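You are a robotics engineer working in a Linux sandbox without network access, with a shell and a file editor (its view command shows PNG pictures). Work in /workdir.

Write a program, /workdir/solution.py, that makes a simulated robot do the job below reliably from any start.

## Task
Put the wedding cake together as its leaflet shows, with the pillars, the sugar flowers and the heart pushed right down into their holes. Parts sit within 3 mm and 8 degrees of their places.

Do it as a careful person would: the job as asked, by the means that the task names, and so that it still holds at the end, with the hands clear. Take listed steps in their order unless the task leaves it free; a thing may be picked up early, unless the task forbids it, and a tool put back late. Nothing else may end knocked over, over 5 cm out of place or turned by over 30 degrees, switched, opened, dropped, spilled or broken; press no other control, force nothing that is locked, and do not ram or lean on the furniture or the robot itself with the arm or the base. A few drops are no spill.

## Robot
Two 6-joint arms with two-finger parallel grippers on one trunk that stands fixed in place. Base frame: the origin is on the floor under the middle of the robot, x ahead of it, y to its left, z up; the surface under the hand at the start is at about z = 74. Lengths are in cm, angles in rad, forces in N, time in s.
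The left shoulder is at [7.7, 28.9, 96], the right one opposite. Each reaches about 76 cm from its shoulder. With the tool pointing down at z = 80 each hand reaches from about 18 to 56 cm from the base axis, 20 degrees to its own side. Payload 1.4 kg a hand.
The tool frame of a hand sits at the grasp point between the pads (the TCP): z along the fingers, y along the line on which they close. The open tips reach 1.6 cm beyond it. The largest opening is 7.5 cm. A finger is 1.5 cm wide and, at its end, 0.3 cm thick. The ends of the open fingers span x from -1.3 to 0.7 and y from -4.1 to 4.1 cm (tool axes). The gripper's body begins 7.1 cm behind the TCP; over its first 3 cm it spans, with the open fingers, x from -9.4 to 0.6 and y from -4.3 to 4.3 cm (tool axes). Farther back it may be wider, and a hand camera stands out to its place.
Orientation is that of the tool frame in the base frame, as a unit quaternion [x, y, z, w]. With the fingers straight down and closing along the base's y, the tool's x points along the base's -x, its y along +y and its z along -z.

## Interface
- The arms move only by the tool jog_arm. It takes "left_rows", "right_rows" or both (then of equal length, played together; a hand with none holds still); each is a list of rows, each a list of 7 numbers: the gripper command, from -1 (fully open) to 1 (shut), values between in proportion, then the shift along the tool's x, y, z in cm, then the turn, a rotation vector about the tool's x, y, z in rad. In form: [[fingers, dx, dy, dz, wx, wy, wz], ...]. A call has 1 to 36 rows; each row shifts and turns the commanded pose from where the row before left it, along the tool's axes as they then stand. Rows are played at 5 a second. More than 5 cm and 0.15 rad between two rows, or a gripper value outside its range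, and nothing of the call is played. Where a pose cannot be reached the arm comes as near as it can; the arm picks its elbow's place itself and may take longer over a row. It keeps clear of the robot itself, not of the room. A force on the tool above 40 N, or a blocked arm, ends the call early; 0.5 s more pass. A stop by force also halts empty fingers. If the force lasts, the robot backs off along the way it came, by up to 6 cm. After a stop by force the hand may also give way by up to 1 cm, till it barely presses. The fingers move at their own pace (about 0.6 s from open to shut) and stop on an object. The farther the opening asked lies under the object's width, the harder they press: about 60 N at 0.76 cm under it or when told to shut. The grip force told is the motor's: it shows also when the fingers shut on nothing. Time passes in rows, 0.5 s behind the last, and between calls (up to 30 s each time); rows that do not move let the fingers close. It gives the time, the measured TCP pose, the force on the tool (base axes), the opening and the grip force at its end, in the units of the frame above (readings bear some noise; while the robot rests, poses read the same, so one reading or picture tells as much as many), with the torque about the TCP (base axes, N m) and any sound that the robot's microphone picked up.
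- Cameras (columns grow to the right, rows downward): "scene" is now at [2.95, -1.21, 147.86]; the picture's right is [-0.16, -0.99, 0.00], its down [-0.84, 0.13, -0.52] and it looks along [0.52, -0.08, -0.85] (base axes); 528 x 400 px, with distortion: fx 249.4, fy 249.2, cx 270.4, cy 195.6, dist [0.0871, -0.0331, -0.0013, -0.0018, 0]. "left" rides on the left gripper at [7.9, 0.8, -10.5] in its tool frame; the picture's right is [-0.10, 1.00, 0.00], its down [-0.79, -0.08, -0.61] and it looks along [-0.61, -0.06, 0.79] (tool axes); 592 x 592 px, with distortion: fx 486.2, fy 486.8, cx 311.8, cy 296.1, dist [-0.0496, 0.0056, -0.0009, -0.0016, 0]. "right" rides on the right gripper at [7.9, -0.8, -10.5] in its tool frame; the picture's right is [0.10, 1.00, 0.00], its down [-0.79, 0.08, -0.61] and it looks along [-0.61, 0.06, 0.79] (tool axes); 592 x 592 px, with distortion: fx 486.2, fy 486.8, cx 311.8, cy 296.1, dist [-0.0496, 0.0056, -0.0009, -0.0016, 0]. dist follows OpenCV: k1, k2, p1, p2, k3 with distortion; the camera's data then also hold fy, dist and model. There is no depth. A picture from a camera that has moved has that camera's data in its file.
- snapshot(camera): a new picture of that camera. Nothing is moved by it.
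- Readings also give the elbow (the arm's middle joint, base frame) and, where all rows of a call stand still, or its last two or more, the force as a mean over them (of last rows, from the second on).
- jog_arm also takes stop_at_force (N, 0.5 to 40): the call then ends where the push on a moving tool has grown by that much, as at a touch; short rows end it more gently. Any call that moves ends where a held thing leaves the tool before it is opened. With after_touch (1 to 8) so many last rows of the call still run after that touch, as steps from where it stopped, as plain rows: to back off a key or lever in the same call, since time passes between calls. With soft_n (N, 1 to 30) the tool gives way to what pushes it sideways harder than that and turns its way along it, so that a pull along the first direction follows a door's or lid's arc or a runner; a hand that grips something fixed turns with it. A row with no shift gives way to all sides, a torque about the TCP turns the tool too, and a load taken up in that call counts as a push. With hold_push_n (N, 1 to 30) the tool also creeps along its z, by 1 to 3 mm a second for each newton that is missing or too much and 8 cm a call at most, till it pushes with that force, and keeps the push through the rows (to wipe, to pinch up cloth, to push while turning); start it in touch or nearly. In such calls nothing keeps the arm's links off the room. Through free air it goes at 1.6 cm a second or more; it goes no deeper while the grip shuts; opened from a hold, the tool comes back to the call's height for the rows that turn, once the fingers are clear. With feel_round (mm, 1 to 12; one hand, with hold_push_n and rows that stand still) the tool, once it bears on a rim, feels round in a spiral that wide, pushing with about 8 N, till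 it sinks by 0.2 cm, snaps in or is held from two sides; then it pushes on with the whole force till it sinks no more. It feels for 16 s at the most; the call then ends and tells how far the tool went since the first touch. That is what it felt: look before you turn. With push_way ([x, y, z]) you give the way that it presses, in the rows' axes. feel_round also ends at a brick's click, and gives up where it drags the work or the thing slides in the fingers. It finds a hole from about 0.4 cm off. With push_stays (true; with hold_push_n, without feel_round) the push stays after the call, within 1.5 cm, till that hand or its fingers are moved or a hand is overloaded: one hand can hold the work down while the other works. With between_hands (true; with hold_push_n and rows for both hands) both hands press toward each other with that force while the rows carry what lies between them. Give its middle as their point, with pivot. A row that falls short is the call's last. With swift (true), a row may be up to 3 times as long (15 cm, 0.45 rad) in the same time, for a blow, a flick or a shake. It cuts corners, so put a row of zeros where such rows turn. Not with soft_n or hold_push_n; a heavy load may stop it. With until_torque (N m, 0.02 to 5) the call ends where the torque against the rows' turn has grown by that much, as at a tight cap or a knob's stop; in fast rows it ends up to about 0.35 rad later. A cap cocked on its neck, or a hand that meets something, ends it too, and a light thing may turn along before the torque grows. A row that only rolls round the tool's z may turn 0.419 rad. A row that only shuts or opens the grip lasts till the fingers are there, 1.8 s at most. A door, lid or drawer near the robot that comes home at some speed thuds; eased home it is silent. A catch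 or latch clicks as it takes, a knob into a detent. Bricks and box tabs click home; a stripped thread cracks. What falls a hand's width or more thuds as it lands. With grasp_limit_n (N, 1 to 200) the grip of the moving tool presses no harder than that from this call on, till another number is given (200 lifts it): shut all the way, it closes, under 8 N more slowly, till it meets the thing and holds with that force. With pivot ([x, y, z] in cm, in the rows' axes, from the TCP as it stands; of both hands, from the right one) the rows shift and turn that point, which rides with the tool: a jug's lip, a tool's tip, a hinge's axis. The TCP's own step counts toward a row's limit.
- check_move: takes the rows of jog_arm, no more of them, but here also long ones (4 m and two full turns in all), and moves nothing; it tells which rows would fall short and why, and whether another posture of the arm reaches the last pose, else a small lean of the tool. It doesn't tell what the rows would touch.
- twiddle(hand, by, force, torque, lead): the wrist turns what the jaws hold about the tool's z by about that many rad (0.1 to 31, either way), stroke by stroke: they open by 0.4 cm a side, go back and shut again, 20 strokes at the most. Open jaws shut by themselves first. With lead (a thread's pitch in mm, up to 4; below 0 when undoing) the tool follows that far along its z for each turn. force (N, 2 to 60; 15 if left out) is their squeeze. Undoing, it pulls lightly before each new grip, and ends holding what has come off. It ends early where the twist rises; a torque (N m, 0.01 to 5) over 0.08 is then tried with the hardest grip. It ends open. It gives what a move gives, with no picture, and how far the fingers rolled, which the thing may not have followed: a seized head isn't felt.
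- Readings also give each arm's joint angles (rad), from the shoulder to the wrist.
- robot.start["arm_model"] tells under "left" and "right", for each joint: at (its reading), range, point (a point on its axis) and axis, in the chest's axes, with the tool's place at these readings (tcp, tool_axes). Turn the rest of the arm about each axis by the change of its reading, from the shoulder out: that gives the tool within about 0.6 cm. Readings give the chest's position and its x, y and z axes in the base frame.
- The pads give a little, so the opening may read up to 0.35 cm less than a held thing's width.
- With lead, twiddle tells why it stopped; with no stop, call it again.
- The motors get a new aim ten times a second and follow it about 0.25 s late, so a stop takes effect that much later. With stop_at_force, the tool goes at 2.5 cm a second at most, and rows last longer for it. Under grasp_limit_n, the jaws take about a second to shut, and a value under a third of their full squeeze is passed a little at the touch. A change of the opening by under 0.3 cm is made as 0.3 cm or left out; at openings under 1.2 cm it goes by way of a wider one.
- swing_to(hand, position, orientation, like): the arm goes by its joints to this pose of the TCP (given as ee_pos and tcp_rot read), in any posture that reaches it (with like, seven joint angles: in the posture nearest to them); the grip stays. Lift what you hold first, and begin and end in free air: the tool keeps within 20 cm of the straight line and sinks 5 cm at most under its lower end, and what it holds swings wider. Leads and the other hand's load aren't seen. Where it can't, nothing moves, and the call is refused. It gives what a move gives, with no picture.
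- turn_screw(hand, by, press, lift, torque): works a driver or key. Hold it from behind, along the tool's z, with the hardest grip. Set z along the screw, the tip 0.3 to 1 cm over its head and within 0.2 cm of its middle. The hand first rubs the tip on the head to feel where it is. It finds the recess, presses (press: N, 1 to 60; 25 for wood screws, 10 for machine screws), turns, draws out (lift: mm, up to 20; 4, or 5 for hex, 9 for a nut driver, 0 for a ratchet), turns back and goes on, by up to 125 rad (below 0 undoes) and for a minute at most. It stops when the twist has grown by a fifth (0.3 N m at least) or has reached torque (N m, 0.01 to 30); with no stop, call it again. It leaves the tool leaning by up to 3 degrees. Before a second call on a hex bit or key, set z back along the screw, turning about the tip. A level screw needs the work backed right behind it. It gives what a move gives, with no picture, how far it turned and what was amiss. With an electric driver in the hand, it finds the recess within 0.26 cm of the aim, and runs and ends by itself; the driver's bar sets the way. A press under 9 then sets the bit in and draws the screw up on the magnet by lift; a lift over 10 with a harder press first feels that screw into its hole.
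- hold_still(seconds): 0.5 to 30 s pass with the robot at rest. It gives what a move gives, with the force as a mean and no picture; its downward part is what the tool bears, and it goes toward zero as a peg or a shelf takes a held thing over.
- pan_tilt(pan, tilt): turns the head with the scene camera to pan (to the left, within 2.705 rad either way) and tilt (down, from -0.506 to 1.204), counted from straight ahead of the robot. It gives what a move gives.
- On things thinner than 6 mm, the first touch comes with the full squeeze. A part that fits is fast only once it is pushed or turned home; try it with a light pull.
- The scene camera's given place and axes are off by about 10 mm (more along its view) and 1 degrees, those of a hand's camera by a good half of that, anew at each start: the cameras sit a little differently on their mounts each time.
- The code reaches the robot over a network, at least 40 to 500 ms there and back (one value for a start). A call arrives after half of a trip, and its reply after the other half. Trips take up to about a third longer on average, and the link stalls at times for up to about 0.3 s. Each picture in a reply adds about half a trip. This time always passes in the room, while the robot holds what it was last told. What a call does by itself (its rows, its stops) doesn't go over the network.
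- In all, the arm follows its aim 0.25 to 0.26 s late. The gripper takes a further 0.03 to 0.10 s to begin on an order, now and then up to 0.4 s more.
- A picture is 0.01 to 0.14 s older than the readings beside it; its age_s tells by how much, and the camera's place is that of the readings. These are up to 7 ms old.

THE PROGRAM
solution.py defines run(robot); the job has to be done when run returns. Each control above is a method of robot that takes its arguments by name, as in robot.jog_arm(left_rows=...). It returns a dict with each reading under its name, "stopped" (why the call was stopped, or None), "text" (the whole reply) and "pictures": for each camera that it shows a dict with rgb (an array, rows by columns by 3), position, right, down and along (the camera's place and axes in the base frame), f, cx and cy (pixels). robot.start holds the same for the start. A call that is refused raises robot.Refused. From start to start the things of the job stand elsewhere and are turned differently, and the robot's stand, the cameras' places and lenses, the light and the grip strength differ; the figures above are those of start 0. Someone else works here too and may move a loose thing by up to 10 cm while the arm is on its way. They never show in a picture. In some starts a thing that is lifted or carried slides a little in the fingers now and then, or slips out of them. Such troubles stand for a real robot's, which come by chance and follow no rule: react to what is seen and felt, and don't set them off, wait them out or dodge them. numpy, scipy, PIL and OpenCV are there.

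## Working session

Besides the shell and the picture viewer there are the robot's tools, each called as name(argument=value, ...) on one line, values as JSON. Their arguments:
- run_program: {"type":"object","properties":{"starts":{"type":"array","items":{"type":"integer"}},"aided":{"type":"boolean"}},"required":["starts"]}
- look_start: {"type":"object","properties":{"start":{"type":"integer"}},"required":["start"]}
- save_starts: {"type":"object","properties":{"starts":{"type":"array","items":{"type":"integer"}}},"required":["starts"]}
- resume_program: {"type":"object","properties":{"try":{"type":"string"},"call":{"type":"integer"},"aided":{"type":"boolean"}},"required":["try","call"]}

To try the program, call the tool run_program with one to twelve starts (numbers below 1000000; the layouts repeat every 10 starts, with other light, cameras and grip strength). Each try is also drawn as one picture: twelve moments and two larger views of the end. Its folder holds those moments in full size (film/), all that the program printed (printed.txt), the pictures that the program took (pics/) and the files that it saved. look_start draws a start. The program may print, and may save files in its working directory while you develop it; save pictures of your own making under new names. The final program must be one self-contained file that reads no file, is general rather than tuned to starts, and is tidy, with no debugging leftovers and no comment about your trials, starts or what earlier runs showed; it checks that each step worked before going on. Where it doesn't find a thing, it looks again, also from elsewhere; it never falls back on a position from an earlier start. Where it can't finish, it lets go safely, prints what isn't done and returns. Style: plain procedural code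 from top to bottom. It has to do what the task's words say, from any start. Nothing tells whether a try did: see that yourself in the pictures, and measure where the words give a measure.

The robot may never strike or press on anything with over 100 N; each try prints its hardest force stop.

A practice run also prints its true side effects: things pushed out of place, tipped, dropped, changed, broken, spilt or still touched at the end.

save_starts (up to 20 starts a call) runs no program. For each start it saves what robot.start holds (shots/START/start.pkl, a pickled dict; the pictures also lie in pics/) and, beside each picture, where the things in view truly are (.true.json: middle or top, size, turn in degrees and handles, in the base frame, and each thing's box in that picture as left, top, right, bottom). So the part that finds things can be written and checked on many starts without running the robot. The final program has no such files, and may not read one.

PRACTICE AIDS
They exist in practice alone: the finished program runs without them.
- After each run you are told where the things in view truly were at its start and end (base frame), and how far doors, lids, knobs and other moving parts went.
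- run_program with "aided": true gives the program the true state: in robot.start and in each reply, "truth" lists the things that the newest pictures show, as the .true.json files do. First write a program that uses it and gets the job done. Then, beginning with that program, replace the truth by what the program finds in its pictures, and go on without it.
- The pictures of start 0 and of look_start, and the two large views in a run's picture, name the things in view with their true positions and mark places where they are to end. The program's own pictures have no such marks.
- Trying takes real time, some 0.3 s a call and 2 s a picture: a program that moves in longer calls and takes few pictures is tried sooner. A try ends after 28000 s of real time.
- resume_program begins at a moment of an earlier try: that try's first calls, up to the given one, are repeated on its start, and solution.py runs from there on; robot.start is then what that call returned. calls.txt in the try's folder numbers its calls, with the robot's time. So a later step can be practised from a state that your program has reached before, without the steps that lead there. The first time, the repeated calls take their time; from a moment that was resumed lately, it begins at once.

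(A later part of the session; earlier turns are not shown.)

run_program(starts=[50,51,53,57,59], aided=true)

```text
start 50: the program ran to its end; ended at 873 s after 431 calls; force stops 0; side effects: cake top on the floor; cake bud3 on the floor; cake mid broken; picture: runs/057_start50/film.png
truly, at the start (base frame, cm): bottom cake tier middle [53.3, -3.4, 78.1], turned -90.0 degrees; middle cake tier middle [59.9, 18.2, 78.7], turned -178.0 degrees; top cake tier middle [45.4, 23.3, 76.6], turned -170.0 degrees; cake pillar middle [42.8, 34.1, 80.7], turned -94.0 degrees; pillar collar middle [38.7, 12.3, 74.8], turned 71.0 degrees; cake pillar middle [48.8, 33.7, 80.7], turned -94.0 degrees; pillar collar middle [37.6, 23.2, 74.8], turned 8.0 degrees; cake pillar middle [54.8, 33.3, 80.7], turned -94.0 degrees; pillar collar middle [32.5, 21.8, 74.8], turned -141.0 degrees; sugar rose middle [46.5, -48.7, 76.1], turned 143.0 degrees; sugar rose middle [57.9, -33.7, 76.1], turned 170.0 degrees; sugar rose middle [38.6, -54.9, 76.2], turned -23.0 degrees; sugar rose middle [35.1, 2.2, 76.2], turned -28.0 degrees; sugar rose middle [55.8, -38.5, 75.0], turned -112.0 degrees; sugar rose middle [47.3, -56.7, 76.2], turned -161.0 degrees; sugar rosebud middle [33.5, -33.8, 76.0], turned 93.0 degrees
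truly, at the end (base frame, cm): bottom cake tier middle [53.3, -3.4, 78.1], turned -90.0 degrees; middle cake tier middle [53.5, -3.0, 91.6], turned 150.0 degrees; pillar collar middle [38.7, 12.3, 74.8], turned 71.0 degrees; pillar collar middle [37.6, 23.2, 74.8], turned 8.0 degrees; cake pillar middle [50.9, -7.4, 81.4], turned -142.0 degrees; pillar collar middle [32.5, 21.8, 74.8], turned -141.0 degrees; sugar rose middle [46.5, -48.7, 76.1], turned 143.0 degrees; sugar rose middle [57.9, -33.7, 76.1], turned 170.0 degrees; sugar rose middle [38.6, -54.9, 76.2], turned -23.0 degrees; sugar rose middle [35.1, 2.2, 76.2], turned -28.0 degrees; sugar rose middle [55.8, -38.5, 75.0], turned -112.0 degrees; sugar rose middle [47.3, -56.7, 76.2], turned -161.0 degrees; sugar rosebud middle [33.5, -33.8, 76.0], turned 93.0 degrees; sugar rosebud middle [31.5, -41.9, 76.1], turned -101.0 degrees; large sugar rose middle [55.4, -21.1, 75.8], turned -121.0 degrees; heart topper middle [49.5, -35.1, 78.4], turned -90.0 degrees
CRASH

start 51: the program ran to its end; ended at 425 s after 225 calls; force stops 0; side effects: none; picture: runs/057_start51/film.png
truly, at the start (base frame, cm): bottom cake tier middle [45.5, 5.0, 78.1], turned -90.0 degrees; middle cake tier middle [47.9, 28.4, 78.7], turned -82.0 degrees; top cake tier middle [41.3, 53.0, 76.6], turned 126.0 degrees; cake pillar middle [39.5, 41.5, 80.7], turned -90.0 degrees; pillar collar middle [26.9, 19.5, 74.8], turned -71.0 degrees; cake pillar middle [45.5, 41.5, 80.7], turned -90.0 degrees; pillar collar middle [28.1, 29.5, 74.8], turned -43.0 degrees; cake pillar middle [51.5, 41.5, 80.7], turned -90.0 degrees; pillar collar middle [50.3, 52.8, 74.8], turned 134.0 degrees; sugar rose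 middle [28.6, 6.7, 76.2], turned -82.0 degrees; sugar rose middle [32.1, -9.5, 75.0], turned 161.0 degrees; sugar rose middle [31.2, -41.6, 76.2], turned 49.0 degrees; sugar rose middle [51.6, -28.2, 76.0], turned -44.0 degrees; sugar rose middle [34.6, -37.6, 76.2], turned 50.0 degrees; sugar rose middle [49.6, -25.5, 76.1], turned 111.0 degrees; sugar rosebud middle [27.8, -14.9, 76.1], turned 177.0 degrees
truly, at the end (base frame, cm): bottom cake tier middle [45.5, 5.0, 78.1], turned -90.0 degrees; middle cake tier middle [45.6, 5.1, 91.5], turned -90.0 degrees; top cake tier middle [45.5, 5.1, 95.9], turned 66.0 degrees; pillar collar middle [26.9, 19.5, 74.8], turned -71.0 degrees; pillar collar middle [28.1, 29.5, 74.8], turned -43.0 degrees; pillar collar middle [50.3, 52.8, 74.8], turned 134.0 degrees; sugar rose middle [28.6, 6.7, 76.2], turned -82.0 degrees; sugar rose middle [32.1, -9.5, 75.0], turned 161.0 degrees; sugar rose middle [31.2, -41.6, 76.2], turned 49.0 degrees; sugar rose middle [51.6, -28.2, 76.0], turned -44.0 degrees; sugar rose middle [34.6, -37.6, 76.2], turned 50.0 degrees; sugar rose middle [49.6, -25.5, 76.1], turned 111.0 degrees; sugar rosebud middle [27.8, -14.9, 76.1], turned 177.0 degrees; sugar rosebud middle [27.8, -4.6, 76.0], turned 6.0 degrees; sugar rosebud middle [25.3, -29.0, 76.0], turned -11.0 degrees; large sugar rose middle [51.4, -35.8, 76.6], turned -118.0 degrees

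start 53: the program ran to its end; ended at 840 s after 431 calls; force stops 0; side effects: none; picture: runs/057_start53/film.png
truly, at the start (base frame, cm): bottom cake tier middle [45.5, -5.0, 78.1], turned -90.0 degrees; middle cake tier middle [50.0, 17.9, 78.7], turned -71.0 degrees; top cake tier middle [31.9, 24.1, 76.6], turned -147.0 degrees; cake pillar middle [37.3, 36.9, 80.7], turned -97.0 degrees; pillar collar middle [62.3, 21.3, 74.8], turned -114.0 degrees; cake pillar middle [43.2, 36.2, 80.7], turned -97.0 degrees; pillar collar middle [32.2, 10.3, 74.8], turned 9.0 degrees; cake pillar middle [49.2, 35.6, 80.7], turned -97.0 degrees; pillar collar middle [29.9, 35.9, 74.8], turned 8.0 degrees; sugar rose middle [49.6, -43.0, 76.2], turned 149.0 degrees; sugar rose middle [50.2, -24.1, 76.2], turned -104.0 degrees; sugar rose middle [28.6, -50.0, 75.0], turned -96.0 degrees; sugar rose middle [27.5, 4.6, 76.2], turned -7.0 degrees; sugar rose middle [32.9, -42.2, 76.1], turned 58.0 degrees; sugar rose middle [43.8, -28.0, 77.0], turned -90.0 degrees; sugar rosebud middle [28.7, -4.0, 76.1], turned -23.0 degrees
truly, at the end (base frame, cm): bottom cake tier middle [45.5, -5.0, 78.1], turned -90.0 degrees; middle cake tier middle [45.9, -4.3, 91.8], turned -90.0 degrees; top cake tier middle [49.5, -20.1, 76.8], turned 4.0 degrees; cake pillar middle [43.3, -0.9, 81.5], turned -146.0 degrees; pillar collar middle [62.3, 21.3, 74.8], turned -114.0 degrees; pillar collar middle [32.2, 10.3, 74.8], turned 9.0 degrees; cake pillar middle [43.1, -9.2, 81.6], turned -145.0 degrees; pillar collar middle [29.9, 35.9, 74.8], turned 8.0 degrees; sugar rose middle [49.6, -43.0, 76.2], turned 149.0 degrees; sugar rose middle [50.6, -29.3,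 76.1], turned -165.0 degrees; sugar rose middle [28.6, -50.0, 75.0], turned -96.0 degrees; sugar rose middle [27.5, 4.6, 76.2], turned -7.0 degrees; sugar rose middle [32.9, -42.3, 76.1], turned 58.0 degrees; sugar rose middle [43.8, -28.0, 77.0], turned -90.0 degrees; sugar rosebud middle [28.7, -4.0, 76.1], turned -23.0 degrees; sugar rosebud middle [41.6, -50.2, 76.0], turned -54.0 degrees
CRASH

start 57: the program ran to its end; ended at 860 s after 431 calls; force stops 0; side effects: cake bud3 on the floor; picture: runs/057_start57/film.png
truly, at the start (base frame, cm): bottom cake tier middle [50.5, -10.0, 78.1], turned -90.0 degrees; middle cake tier middle [62.8, 11.8, 78.7], turned -82.0 degrees; top cake tier middle [40.9, 16.7, 76.6], turned 132.0 degrees; cake pillar middle [55.4, 30.8, 80.7], turned -107.0 degrees; pillar collar middle [34.4, -11.3, 74.8], turned -151.0 degrees; pillar collar middle [47.0, 27.5, 74.8], turned -179.0 degrees; pillar collar middle [31.9, 18.3, 74.8], turned -123.0 degrees; sugar rose middle [54.5, -51.9, 76.2], turned -64.0 degrees; sugar rose middle [50.3, -25.3, 75.3], turned 56.0 degrees; sugar rose middle [32.5, -40.5, 76.2], turned 63.0 degrees; sugar rose middle [55.0, -25.1, 76.2], turned -8.0 degrees; sugar rose middle [30.7, -47.3, 76.2], turned -67.0 degrees; sugar rose middle [54.8, -37.5, 76.2], turned 79.0 degrees; sugar rosebud middle [35.4, -52.5, 76.1], turned 131.0 degrees; sugar rosebud middle [47.0, -58.1, 76.0], turned 108.0 degrees; sugar rosebud middle [33.0, -23.2, 76.0], turned 155.0 degrees
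truly, at the end (base frame, cm): bottom cake tier middle [50.8, -10.8, 78.1], turned -87.0 degrees; middle cake tier middle [50.7, -10.7, 91.5], turned -87.0 degrees; top cake tier middle [35.8, -17.3, 76.8], turned 46.0 degrees; cake pillar middle [48.2, -7.0, 81.4], turned 139.0 degrees; pillar collar middle [34.5, -10.6, 74.8], turned -169.0 degrees; pillar collar middle [47.0, 27.5, 74.8], turned -179.0 degrees; cake pillar middle [48.7, -14.9, 81.4], turned -96.0 degrees; pillar collar middle [31.9, 18.3, 74.8], turned -123.0 degrees; sugar rose middle [50.3, -25.3, 75.3], turned 56.0 degrees; sugar rose middle [32.5, -40.5, 76.2], turned 63.0 degrees; sugar rose middle [55.0, -25.1, 76.2], turned -8.0 degrees; sugar rose middle [30.7, -47.3, 76.2], turned -67.0 degrees; sugar rose middle [54.8, -37.5, 76.2], turned 79.0 degrees; heart topper middle [49.5, -40.1, 78.4], turned -90.0 degrees; flower holder middle [44.0, -37.6, 75.6], turned -90.0 degrees
CRASH

start 59: the program ran to its end; ended at 850 s after 431 calls; force stops 0; side effects: none; picture: runs/057_start59/film.png
truly, at the start (base frame, cm): bottom cake tier middle [45.5, 0.0, 78.1], turned -90.0 degrees; middle cake tier middle [48.5, 21.1, 78.7], turned 86.0 degrees; top cake tier middle [46.5, 46.3, 76.6], turned -103.0 degrees; cake pillar middle [40.9, 37.2, 80.7], turned -96.0 degrees; pillar collar middle [28.3, 43.3, 74.8], turned 23.0 degrees; cake pillar middle [46.8, 36.6, 80.7], turned -96.0 degrees; pillar collar middle [29.3, 17.8, 74.8], turned -54.0 degrees; cake pillar middle [52.8, 36.0, 80.7], turned -96.0 degrees; pillar collar middle [35.6, 16.6, 74.8], turned -68.0 degrees; sugar rose middle [27.6, -10.5, 76.2], turned -29.0 degrees; sugar rose middle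 [25.3, -28.1, 76.2], turned -44.0 degrees; sugar rose middle [50.9, -31.7, 75.3], turned 120.0 degrees; sugar rose middle [43.0, -15.3, 76.2], turned -2.0 degrees; sugar rose middle [32.1, -44.8, 76.2], turned 162.0 degrees; sugar rosebud middle [27.7, -1.8, 76.1], turned 39.0 degrees; sugar rosebud middle [31.8, -41.6, 76.0], turned 177.0 degrees
truly, at the end (base frame, cm): bottom cake tier middle [45.5, 0.0, 78.1], turned -90.0 degrees; middle cake tier middle [45.5, 0.0, 91.5], turned 30.0 degrees; top cake tier middle [45.5, 0.1, 95.9], turned -162.0 degrees; pillar collar middle [28.3, 43.3, 74.8], turned 23.0 degrees; pillar collar middle [29.3, 17.8, 74.8], turned -54.0 degrees; pillar collar middle [35.6, 16.6, 74.8], turned -68.0 degrees; sugar rose middle [27.6, -10.5, 76.2], turned -29.0 degrees; sugar rose middle [25.3, -28.1, 76.2], turned -44.0 degrees; sugar rose middle [50.9, -31.7, 75.3], turned 120.0 degrees; sugar rose middle [43.0, -15.3, 76.2], turned -2.0 degrees; sugar rose middle [32.1, -44.8, 76.2], turned 162.0 degrees; sugar rose middle [50.2, -23.6, 76.2], turned 1.0 degrees; sugar rosebud middle [27.7, -1.8, 76.1], turned 39.0 degrees; sugar rosebud middle [31.8, -41.6, 76.0], turned 177.0 degrees; sugar rosebud middle [45.2, -41.0, 75.1], turned 20.0 degrees; large sugar rose middle [40.1, -49.6, 76.6], turned 117.0 degrees
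CRASH
```

```bash
cd /workdir; dev/sm 057; for s in 50 51 53 57 59; do echo == $s; grep -h "pinch [0-9]\|swing ref" runs/057_start$s/log.txt | cut -c1-100;  dev/st 057_start$s 14 zzz 400 | grep "OFFSET\|  sunk\|  seen\|TRY\|!!\|SITS\|TAKE\|FAILED" | sed 's/give.*//; s/yaw.*//' | cut -c1-130 | head -17; done
```

```text
057_start50  14:ig!!+BgPFiFiFiFCRASH | last 14 call 181 t 337.90 cpu 14.62
057_start51  15: | last 15 call 223 t 416.60 cpu 19.32
057_start53  14:ig+BgPFiF!iFCRASH | last 14 call 181 t 340.20 cpu 15.72
057_start57  1:iig+ 3:Fiig+ 13:ig--+ 14:ig!+BgPCRASH | last 14 call 349 t 684.40 cpu 49.12
057_start59  14:ig-------PLFiFCRASH | last 14 call 196 t 364.80 cpu 19.90
== 50
  pinch 0.81/29.8
  pinch 0.93/10.0 0.87/5.6 0.84/5.7 0.84/5.3 0.84/4.9
  OFFSET [-.37 -.14 .00] 
!! jog_arm 400.20 None ['heard: thud']
!! jog_arm 402.50 None ['heard: thud, thud, thud, thud']
  sunk [.10 .00 -.68] 5.12 0.10 (T [-128.10 -90.20 -96.00] tilt 90 
  seen [.11 .00 -.65] [.03 .00 1.00] (T [-130.40 -89.40 -96.00] tilt 90 
  TRY 0 [.11 .00 -.65] IN 5.12 t 411.10
  SITS None (T [-130.40 -89.40 -93.20] tilt 90 
  SITS None (T [-130.40 -89.40 -93.20] tilt 90 
  SITS None (T [-130.40 -89.40 -93.20] tilt 90 
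  SITS None (T [-130.40 -89.40 -93.20] tilt 90 
  SITS None (T [-130.40 -89.40 -93.20] tilt 90 
  SITS None (T [-130.40 -89.40 -93.20] tilt 90 
  SITS None (T [-130.40 -89.40 -93.20] tilt 90 
  TAKE BACK
  PUT FAILED False 6.88
== 51
  pinch 1.16/4.9 hangs
  pinch 1.06/5.1 hangs
  pinch 0.98/6.5 0.97/6.0 0.97/5.8 0.97/5.9 0.97/5.2
  OFFSET [.25 .31 .00] 
  sunk [.41 .08 -.52] 5.14 0.70 (T [.30 .10 -1.20] tilt 6 
  seen [.04 .13 -1.19] [.08 -.00 1.00] (T [.30 .10 -1.20] tilt 5 
  TRY 0 [.04 .13 -1.19] IN 5.14 t 412.10
  SITS [.01 -.03 -.05] (T [.00 .10 -.10] tilt 0 
== 53
  pinch 0.99/6.8 0.97/6.0 0.97/5.9 0.97/6.6 0.97/5.9
  OFFSET [-.36 -.17 .00] 
  sunk [-.40 -.16 -.56] 5.12 0.10 (T [-3.30 -1.50 -2.60] tilt 89 
  seen [-.34 -.18 -.52] [.02 -.01 1.00] (T [-3.30 -1.50 -2.60] tilt 89 
  TRY 0 [-.34 -.18 -.52] IN 5.12 t 422.70
  SITS None (T [-3.30 -1.50 .20] tilt 89 
  SITS None (T [-3.30 -1.50 .20] tilt 89 
  SITS None (T [-3.30 -1.50 .20] tilt 89 
  SITS None (T [-3.30 -1.50 .20] tilt 89 
  SITS None (T [-3.30 -1.50 .20] tilt 89 
  SITS None (T [-3.30 -1.50 .20] tilt 89 
  SITS None (T [-3.30 -1.50 .20] tilt 89 
  TAKE BACK
  PUT FAILED False 6.93
!! jog_arm 692.50 None ['heard: thud']
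== 57
  pinch 1.01/5.2 1.01/5.1 1.01/4.4 1.01/5.0 1.01/3.6
  pinch 1.12/7.0 hangs
  pinch 0.98/6.0 0.98/5.7 0.98/5.6 0.98/5.5 0.98/5.7
  OFFSET [-.39 -.07 .00] 
!! jog_arm 772.70 None ['heard: thud, thud, thud, thud']
  sunk [-.42 -.02 -.47] 5.11 0.20 (T [-14.70 -7.30 -22.00] tilt 90 
  seen [-.40 .01 -.44] [.03 .03 1.00] (T [-14.70 -7.30 -22.00] tilt 90 
  TRY 0 [-.40 .01 -.44] IN 5.11 t 778.40
  SITS None (T [-14.70 -7.30 -19.20] tilt 90 
  SITS None (T [-14.70 -7.30 -19.20] tilt 90 
  SITS None (T [-14.70 -7.30 -19.20] tilt 90 
  SITS None (T [-14.70 -7.30 -19.20] tilt 90 
  SITS None (T [-14.70 -7.30 -19.20] tilt 90 
  SITS None (T [-14.70 -7.30 -19.20] tilt 90 
  SITS None (T [-14.70 -7.30 -19.20] tilt 90 
  TAKE BACK
  PUT FAILED False 6.89
== 59
  pinch 1.06/36.2 1.02/3.9 1.01/3.6 1.01/3.7 1.01/4.0
  pinch 1.02/6.2 0.99/4.5 0.99/4.7 0.99/4.8 0.99/5.4
  OFFSET [.39 .08 .00] 
  sunk [.61 -.43 -.55] 5.15 0.10 (T [.00 .10 -2.90] tilt 0 
  seen [.63 -.45 -.52] [-.00 -.01 1.00] (T [.00 .10 -2.90] tilt 0 
  TRY 0 [.63 -.45 -.52] out 5.15 t 437.50
  OFFSET [.00 .00 .00] 
  TRY 1 [-.11 .01 1.38] out 5.15 t 476.80
  OFFSET [.00 .00 .00] 
  TRY 2 [-.06 -.02 1.34] out 5.15 t 515.30
  OFFSET [.00 .00 .00] 
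  TRY 3 [-.05 .36 .49] out 5.15 t 601.50
  OFFSET [.00 .00 .00] 
  TRY 4 [-.27 -.00 1.26] out 5.15 t 665.70
  OFFSET [.00 .00 .00] 
  TRY 5 [.17 -.03 1.42] out 5.15 t 711.30
  OFFSET [.00 .00 .00] 
  TRY 6 [-.17 .37 1.15] out 5.15 t 760.60
  PUT FAILED True 5.15
```

```bash
cd /workdir; ls runs | grep -E "^0(4[6-9]|5[0-4])" | cut -c1-3 | uniq -c | tr '\n' ' '; for e in 37 38 39 40 41; do echo "-- e$e"; cut -c1-220 dev/e$e.py | head -14; done
```

```text
      4 046      10 047       3 048       4 049       3 050       6 051      10 052       8 053       4 054 -- e37
def run(robot):
    w = fresh(robot); seat = w.seats[13]; thing = loose(w, MIDDLE_TIER)[0]; merits = seat_merits(w, seat)
    LL = pickle.load(open('/workdir/dev/layouts.pkl', 'rb')); lay = int(np.argmin([norm(l['cake'][:2] - w.cake[:2]) + norm([f for n, f, a, y in l['things'] if n == 'middle tier'][0] - thing.foot) for l in LL]))
    stop_at = (2, 4, 6, 8, 10, 12, 14, 16, 18, 20)[lay] / 100; limit = 200 if lay % 2 else 7.5
    say('LAYOUT', lay, stop_at, limit)
    for _ in range(4):
        arm = plan_fetch(w, [thing], merits).arm; seen = inspect(w, arm, thing)
        if not seen: find_again(w, MIDDLE_TIER, middle_of(thing)); thing = loose(w, MIDDLE_TIER)[0]; continue
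        thing = seen; plan = plan_fetch(w, [thing], merits); rot = plan.rot; arm = plan.arm; park(w, other_arm(w, arm))
        arm.grip = 1 - 2.6 / 3.75; travel(w, arm, joints_for(arm, grip_point(thing) - rot @ PINCH - 4.5 * rot[:, 2], rot))
        if match(look(w, arm), thing, 1.0)[1] > .25: break
    for back in (2., 0.):
        v = keep(look(w, arm), 'last', thing=dev_thing(thing)); s = tier_shift(v, thing); say('  shift', s, 'match', match(v, thing, 1.)[0])
        if s is not None: thing.foot = thing.foot + s
-- e38
def to_dowel(w):
    thing = loose(w, MIDDLE_TIER)[0]; merits = seat_merits(w, w.seats[13])
    for _ in range(4):
        arm = plan_fetch(w, [thing], merits).arm; seen = inspect(w, arm, thing)
        if not seen: find_again(w, MIDDLE_TIER, middle_of(thing)); thing = loose(w, MIDDLE_TIER)[0]; continue
        thing = seen; plan = plan_fetch(w, [thing], merits); rot = plan.rot; arm = plan.arm; park(w, other_arm(w, arm))
        arm.grip = 1 - 2.6 / 3.75; travel(w, arm, joints_for(arm, grip_point(thing) - rot @ PINCH - 4.5 * rot[:, 2], rot))
        if match(look(w, arm), thing, 1.0)[1] > .25: break
    for back in (2., 0.):
        s = tier_shift(look(w, arm), thing)
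        if s is not None: thing.foot = thing.foot + s
        slide(w, arm, grip_point(thing) - rot @ PINCH - back * rot[:, 2], rot, .25)
    nudge(w, arm, PINCH, grip_point(thing), .1, .15, 3)
    return arm, thing, rot
-- e39
def outer(v):
    g = cv2.GaussianBlur(v.rgb.astype(np.float32).mean(2), (0, 0), .7)
    c = project(v, v.tool_pos + v.tool_rot @ [.5, 0, .9]); r, x = int(c[1]), int(c[0]); line = g[r - 1:r + 2, x - 90:x + 91].mean(0)
    lv = (np.percentile(line, 85) * .35 + line.min() * .65); d = np.flatnonzero(line < lv)
    a, b = d[0], d[-1]
    if a == 0 or b == 180: return np.nan
    return (b + (lv - line[b]) / (line[b + 1] - line[b]) - a + (lv - line[a]) / (line[a - 1] - line[a])) * norm(v.tool_pos + v.tool_rot @ [.5, 0, .9] - v.pos) / v.matrix[0, 0]
def run(robot):
    w = restart(robot, '047', 13); arm, thing, rot = to_dowel(w); sg = [1]
    gf = lambda: '%.2f/%.1f' % (arm.gap, w.reply[arm.name + '_grip_force'])
    def wait(t): take_readings(w, w.robot.hold_still(seconds=t)); return gf()
    def order(c, limit=200):
        sg[0] *= -1; take_readings(w, w.robot.jog_arm(**{arm.name + '_rows': [[1 - c / 3.75, .06 * sg[0], 0, 0, 0, 0, 0]]}, grasp_limit_n=limit)); return gf()
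    H = thing.foot + BUD_HOLES @ frame_of(thing).T; H = H[np.argsort(norm(H - arm.pos - arm.rot @ arm.cam_pos))[:2]]
-- e40
def run(robot):
    w = restart(robot, '047', 13); arm, thing, rot = to_dowel(w)
    gf = lambda: '%.2f/%.1f' % (arm.gap, w.reply[arm.name + '_grip_force'])
    def wait(t): take_readings(w, w.robot.hold_still(seconds=t)); return gf()
    def order(c, limit=200): take_readings(w, w.robot.jog_arm(**{arm.name + '_rows': [[1 - c / 3.75, 0, 0, 0, 0, 0, 0]]}, grasp_limit_n=limit)); return gf()
    s0 = spacing(w, arm, thing); rnd = np.random.default_rng(int(abs(w.cake[1]) * 1000))
    for i in range(21):
        a, L = 1.5 + .05 * (i * 8 % 21), (1, 2, 3)[i % 3] if i < 18 else 4
        order(a); wait(1.); g = arm.gap; t0 = w.reply['time_s']
        r = [order(0, L), '%.1f' % (w.reply['time_s'] - t0), wait(.5), wait(.5), wait(.5), wait(3)]
        order(2.6); wait(2); dent = 1 - spacing(w, arm, thing) / s0
        say('L', L, g, *r, 'dent %.0f' % (100 * dent))
        if not dent < .08: break
    arm.grip = 1 - 2.8 / 3.75; slide(w, arm, arm.pos - 5 * rot[:, 2], rot, .3)
-- e41
def run(robot):
    w = restart(robot, '047', 13); arm, thing, rot = to_dowel(w)
    gf = lambda: '%.2f/%.1f' % (arm.gap, arm.squeeze)
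    s0 = spacing(w, arm, thing); dent = 0
    say('keys', list(w.robot.snapshot(camera='left').keys()), list(w.robot.check_move(left_rows=[[0, 0, 0, 0, 0, 0, 0]]).keys()) if 0 else '')
    for i in range(18):
        a, L = ((2.95, 5), (1.78, 5), (1.78, 4))[i % 3]
        set_opening(w, arm, a - 1.2 * max(dent, 0)); wait(w, 1.0); g = arm.gap
        set_opening(w, arm, 0, grasp_limit_n=L); r = [gf()]; F = [0, arm.squeeze]; g1 = arm.gap
        while len(F) < 7:
            if arm.squeeze > 13 and (arm.gap < 0.9 or F[-2] > 13): r.append('BAD'); break
            if len(F) > 2 and max(F[-2:]) < 13 and arm.gap < g1 + .05 and g1 < 1.11: break
            if max(F) < 13 and 1.04 < arm.gap < g1 - .055: r.append('risky'); break
            if len(F) > 3 and max(F[-2:]) < 13 and arm.gap < 1.03: break
```

```bash
cd /workdir; for r in 046 048 049 050 051; do for d in $(ls -d runs/$r* | head -3); do echo "== $d"; grep -v "inspect\|found\|yaw\|restart\|ready\|shift\|FIND\|back off\|residual\|cal" $d/log.txt | cut -c1-120 | head -7; done; done
```

```text
== runs/046_start42
  candidates ((middle tier [40.87 4.43 79.19] 0.26) (middle tier [39.92 -13.83 79.20] 0.30) (top tier [20.47 -49.49 76.5
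  shut ((1.63 0.10) (0.00 30.40)) (() ([8.49 -5.76 -.03] tilt 0))
  lift (0.00 30.00) 3.48 ((4.81) ([6.71 -5.29 -3.56] tilt 0))
  open (() ([6.71 -5.32 -.03] tilt 0))
  shut ((1.59 0.00) (0.00 31.90)) (() ([8.18 -5.54 -.03] tilt 0))
  lift (0.00 32.00) 3.32 ((4.88) ([6.50 -5.11 -3.41] tilt 0))
  open (() ([6.40 -5.06 -.03] tilt 0))
== runs/046_start46
  candidates ((middle tier [41.68 -.66 79.21] 0.27) (middle tier [52.71 -17.16 80.20] 0.32) (top tier [74.17 41.42 76.60
  shut ((1.16 8.40) (1.06 2.70)) (() ([-.10 -.43 .07] tilt 0))
  lift (1.06 3.40) 1.33 (() ([-.17 -.42 -1.26] tilt 1))
  open (() ([-.55 -.49 -.03] tilt 0))
  shut ((1.16 13.00) (0.99 4.50)) ((6.99) ([.02 -.44 .07] tilt 0))
  lift (0.99 4.90) 0.72 ((6.63) ([-.13 -.47 -.64] tilt 0))
!! jog_arm 290.50 stopped in row 8 (left hand): the held thing left the tool; the commanded pose is now the  ['stopped i
== runs/046_start48
  candidates ((middle tier [41.22 -8.51 79.19] 0.28) (top tier [21.08 -44.56 76.60] 0.27) (top tier [21.08 -3.76 76.64] 
  shut ((1.19 10.70) (1.03 3.20)) ((7.05) ([.27 -.61 .06] tilt 1))
  lift (1.03 4.30) 1.27 ((6.34) ([.24 -.62 -.92] tilt 1))
  open ((7.82) ([.05 -.41 -.04] tilt 0))
  shut ((1.01 13.00) (0.00 44.00)) ((7.89) ([.90 -1.64 -.04] tilt 0))
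  lift (0.00 44.60) 4.37 (() ([-.92 -1.54 -4.46] tilt 0))
  open ((7.90) ([-.71 -1.56 -.04] tilt 0))
== runs/048_start54
check None None ['stopped', 'text', 'every row is in reach', 'truth', 'pictures']
check None None ['stopped', 'text', 'every row is in reach', 'truth', 'pictures']
snap None None ['stopped', 'text', 'taken', 'truth', 'pictures']
snap None None ['stopped', 'text', 'taken', 'truth', 'pictures']
200 7.5 7.49 -> 1.1 0.9:1.12/0 end 4.6
200 2.6 2.59 -> 1.1 1.4:1.12/0 end 5.1
200 2.2 2.2 -> 0.9 1.4:1.01/0 end 5.1
== runs/048_start55
check None None ['stopped', 'text', 'every row is in reach', 'truth', 'pictures']
check None None ['stopped', 'text', 'every row is in reach', 'truth', 'pictures']
snap None None ['stopped', 'text', 'taken', 'truth', 'pictures']
snap None None ['stopped', 'text', 'taken', 'truth', 'pictures']
200 7.5 7.5 -> 1.1 1.4:1.12/0 end 4.9
200 2.6 2.62 -> 1.1 1.5:1.12/0 end 5.0
200 2.2 2.22 -> 0.9 0.9:0.85/0 end 4.4
== runs/048_start59
check None None ['stopped', 'text', 'every row is in reach', 'truth', 'pictures']
check None None ['stopped', 'text', 'every row is in reach', 'truth', 'pictures']
snap None None ['stopped', 'text', 'taken', 'truth', 'pictures']
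snap None None ['stopped', 'text', 'taken', 'truth', 'pictures']
200 7.5 7.5 -> 1.1 1.4:1.09/0 end 4.8
200 2.6 2.59 -> 1.1 1.3:1.09/0 end 4.8
200 2.2 2.19 -> 0.9 1.4:0.99/0 end 4.8
== runs/049_start51
C 0.97 1.33/0.2 1.33/0.0 | 1.01/15.1 0.97/49.6 0.98/0.6 1.00/1.1 s 11.25 dent 8.51
!! jog_arm 49.80 stopped in row 1 (left hand): the held thing left the tool; the commanded pose is now the  ['stopped in
C 0.95 1.30/0.0 1.30/0.2 | 1.18/4.6 0.94/1.3 0.94/1.7 0.94/0.9 s 14.69 dent 10.53
C 0.93 1.24/0.1 1.24/0.0 | 0.98/5.6 0.95/4.1 0.94/2.8 0.92/2.0 s 15.75 dent 10.54
C 0.91 1.22/0.1 1.22/0.1 | 0.95/6.0 0.91/4.0 0.89/3.6 0.89/2.6 s 17.06 dent 10.53
C 0.89 1.19/0.2 1.19/0.1 | 0.86/52.7 0.90/0.6 0.91/1.6 0.91/1.7 s 16.37 dent 12.02
C 0.89 1.21/0.0 1.21/0.0 | 0.94/6.8 0.90/4.0 0.88/3.5 0.86/3.0 s 18.14 dent 12.01
== runs/049_start54
C 0.97 1.37/0.0 1.37/0.1 | 1.12/10.8 1.04/5.7 1.01/4.7 1.01/4.5 s 13.26 dent -0.04
C 0.95 1.30/0.6 1.30/0.0 | 1.01/36.3 1.01/3.7 1.01/3.2 1.01/3.5 s 12.70 dent 0.46
C 0.93 1.22/0.0 1.22/0.0 | 1.04/17.4 1.04/2.7 1.26/0.1 0.97/1.0 s 17.26 dent 13.25
C 0.91 1.26/0.1 1.26/0.1 | 0.97/4.1 0.97/2.2 0.94/1.7 0.94/1.4 s 17.82 dent 12.76
C 0.89 1.22/0.1 1.22/0.1 | 1.01/5.5 0.94/3.1 0.94/2.0 0.94/1.8 s 19.03 dent 12.75
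C 0.89 1.22/0.1 1.22/0.0 | 0.97/6.4 0.94/4.0 0.90/3.1 0.90/2.7 s 20.68 dent 12.94
C 0.87 1.19/0.0 1.19/0.0 | 0.94/7.0 0.90/3.8 0.86/4.0 0.86/3.6 s 23.14 dent 13.17
== runs/049_start55
!! jog_arm 42.40 stopped in row 1 (left hand): the held thing left the tool; the commanded pose is now the  ['stopped in
C 0.97 1.32/0.0 1.32/0.1 | 1.29/0.1 1.01/3.1 1.01/3.1 1.01/2.2 s 10.95 dent 3.64
C 0.95 1.31/0.0 1.31/0.1 | 0.98/21.5 0.97/0.1 0.97/0.6 0.97/0.1 s 16.25 dent 16.38
C 0.93 1.27/0.1 1.27/0.0 | 0.93/0.0 0.93/0.0 0.93/0.1 0.93/0.0 s 16.22 dent 16.31
C 0.91 1.23/0.1 1.23/0.0 | 0.90/1.9 0.89/1.3 0.89/1.1 0.89/1.4 s 18.96 dent 16.25
C 0.89 1.19/0.0 1.19/0.0 | 0.93/0.1 0.93/0.1 0.93/0.1 0.93/0.1 s 16.27 dent 16.26
C 0.89 1.24/0.1 1.24/0.0 | 0.92/1.8 0.90/1.4 0.90/0.8 0.89/1.1 s 18.54 dent 16.23
== runs/050_start52
T 3.00 0 5 first 2.00 1.17/5.7 last 5.70 0.94/5.7 0.94/6.6
  gap [1.16 1.15 1.14 1.14 1.13 1.12 1.12 1.11 1.11 1.11 1.11 1.11 1.09 1.03 .99 .96]
  s     4   5   5   6   6   7   7   7   8   8   8   8   9  13  14  16
  dent 0.81
T 2.90 0 5 first 2.00 1.17/6.1 last 5.70 0.92/6.4 0.94/6.5
  gap [1.15 1.14 1.13 1.12 1.11 1.11 1.11 1.10 1.10 1.09 1.09 1.09 1.09 1.04 1.00 .96]
  s     4   4   5   5   6   6   6   6   7   7   7   7   7  11  14  16
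== runs/050_start54
T 3.00 0 5 first 2.20 1.15/4.8 last 8.80 0.97/6.1 0.97/5.3
  gap [1.13 1.12 1.11 1.10 1.04 .96 .92 .92 .93 .94 .95 .94 .95 .95 .95 .95]
  s     4   5   5   6  12  16  19  17  17  16  16  16  16  16  16  16
  dent 0.20
T 2.90 0 5 first 2.70 1.04/4.4 last 9.20 1.04/3.6 1.04/3.6
  gap [1.03 1.03 1.03 1.02 1.02 1.01 1.02 1.02 1.02 1.02 1.02 1.02 1.01 1.02 1.01 1.02]
  s    11  11  11  11  11  11  12  12  12  12  12  12  12  12  12  12
== runs/050_start59
T 3.00 0 5 first 2.00 1.15/5.8 last 6.90 0.94/6.9 0.94/6.9
  gap [1.15 1.14 1.13 1.13 1.12 1.11 1.11 1.07 1.01 .96 .92 .89 .91 .92 .93 .93]
  s     3   4   5   5   6   6   6   8  12  14  16  18  16  16  15  15
  dent 0.92
T 2.90 0 5 first 2.10 1.14/5.4 last 7.00 0.91/6.4 0.91/7.1
  gap [1.13 1.13 1.12 1.11 1.10 1.10 1.06 1.01 .94 .91 .89 .87 .89 .90 .91 .91]
  s     5   5   6   6   7   7   8  12  15  16  17  19  18  17  17  16
== runs/051_start51
L 1 1.54 1.18/2.6 1.0 1.16/1.8 1.15/0.8 1.14/0.6 1.14/0.6 dent -0
L 2 1.94 1.08/0.8 2.0 1.08/1.2 1.08/1.7 1.09/1.7 1.08/2.1 dent -0
L 3 2.28 1.16/3.9 1.6 1.13/2.5 1.12/1.6 0.92/43.8 0.95/5.9 dent 0
L 1 1.66 1.12/31.2 1.0 1.09/2.2 1.09/2.6 1.09/1.7 1.09/1.9 dent 0
L 2 2.09 1.02/2.0 2.1 1.03/2.4 1.03/3.1 1.03/2.3 1.03/2.8 dent 0
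L 3 2.33 1.14/5.9 1.6 1.10/3.2 1.08/2.7 1.08/2.3 1.07/1.8 dent 0
L 1 1.78 1.15/4.2 1.2 1.12/2.3 1.10/1.8 1.10/1.8 1.09/1.2 dent 0
== runs/051_start53
L 1 1.52 1.17/2.8 1.2 1.14/1.7 1.14/0.6 1.14/1.3 1.14/0.6 dent -0
L 2 1.94 1.09/2.3 2.1 1.08/1.7 1.08/2.2 1.08/2.1 1.08/2.8 dent -0
L 3 2.27 1.08/2.2 2.3 1.08/2.3 1.08/2.1 1.08/1.8 1.08/1.9 dent -0
L 1 1.68 1.07/1.9 1.9 1.07/2.5 1.07/2.7 1.07/1.7 1.07/1.6 dent -1
L 2 2.07 1.16/3.8 1.6 1.12/2.7 1.10/1.9 1.10/1.3 1.10/0.8 dent -1
L 3 2.60 1.03/3.5 2.5 1.03/2.9 1.03/3.3 1.03/3.6 1.03/3.7 dent -0
L 1 1.83 1.18/2.6 1.6 1.16/1.1 1.14/0.7 1.14/1.1 1.14/0.6 dent -0
== runs/051_start55
L 1 1.52 1.16/1.9 1.1 1.14/1.5 1.14/1.4 1.14/0.8 1.14/0.8 dent -0
L 2 1.94 1.13/5.8 1.3 1.08/2.5 1.08/2.4 1.08/2.4 1.08/2.1 dent -0
L 3 2.28 0.87/24.0 2.4 0.81/19.4 0.80/19.2 0.80/18.6 0.80/18.9 dent 7
L 1 1.71 0.82/46.5 1.6 0.88/5.8 0.79/36.2 0.68/29.4 0.64/27.0 dent 18
```

```bash
cd /workdir; python3 - <<'E'
import glob,re,collections
R=collections.defaultdict(list)
for d in sorted(glob.glob('runs/05[1-7]*')):
    dent=0
    for l in open(d+'/log.txt'):
        if l.startswith('L '):
            w=l.split(); key=(d[5:8],w[1],round(float(w[2])*2)/2 if d[5:8]!='051' else 0)
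        elif l.startswith('  pinch '): key=(d[5:8],'-',0)
        else: continue
        seq=[tuple(map(float,x)) for x in re.findall(r'(\d\.\d\d)/(\d+\.\d)',l)]
        if dent<2: R[key].append(seq)
        m=re.search(r'dent (-?\d+)',l)
        if m: dent=max(dent,int(m.group(1)))
        elif min(g for g,f in seq)<.88: dent=5
for k,v in R.items():
    f=lambda s:'%d%s'%(100*s[0][0]-(100 if s[0][0]>=1 else 0),'!' if min(g for g,f in s)<.895 else '')
    print(k,len(v),' '.join(('%.2f'%s[0][0])[-2:].join(['' if s[0][0]<1 else '1','h' if s[0][1]>13 else ''])+('!' if min(g for g,f in s)<.895 else '') for s in sorted(v))[:420])
E
```

```text
('051', '1', 0) 24 104 106 106 107 107 107 108 108 108 109 109h 110 112h 115 115 116 116 116 117 117 118 118 118 118
('051', '2', 0) 24 98 101 101 101 101h 102 102 104 107 107 108 108 108 109 109 113 115! 115 116 116 118 119 119 119
('051', '3', 0) 22 87h! 97 98 98 101 102 103 103 103 107 107 107 108 114 114 114 114 114 116 117 118 118
('051', '4', 0) 9 96 102 106 107 108 114 115 115 116
('052', '-', 0) 26 88h! 88h! 90h! 91h! 97 98h 99 99 103 103 107 108 112 113 113 113! 115 115! 116 116! 116 117 117 117 118 118
('053', '5', 3.0) 8 101 105 114! 114 114! 115! 115! 115
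('053', '5', 2.0) 2 102 117!
('053', '5', 1.5) 1 112!
('053', '4', 1.5) 1 114!
('054', '8', 4.5) 4 101 105h 106h 117
('054', '8', 3.0) 3 100 100 103
('054', '8', 2.0) 4 100 101 105 106
('054', '8', 1.5) 3 103 106 112!
('054', '10', 1.5) 3 103 113! 115
('054', '10', 2.0) 2 103 115
('054', '10', 3.0) 2 100 104
('054', '10', 4.5) 2 102 103
('054', '12', 3.0) 2 99 109!
('054', '12', 2.0) 1 117
('054', '12', 4.5) 1 99
('054', '12', 1.5) 1 117
('054', '14', 4.5) 1 109!
('055', '8', 4.5) 8 98 105h 107h 108h 110! 112 115 115
('055', '8', 4.0) 1 105
('055', '8', 5.5) 7 81h! 106 108! 110! 112! 112! 115
('055', '8', 3.5) 6 94 100 101 107 112 113!
('055', '7', 4.5) 2 103h 104h
('056', '-', 0) 12 95h 97 97 98 99h 100 102 106 115 115! 115 115h
('057', '-', 0) 10 81h! 98 98 99 101 102 106 106h 112 116
```

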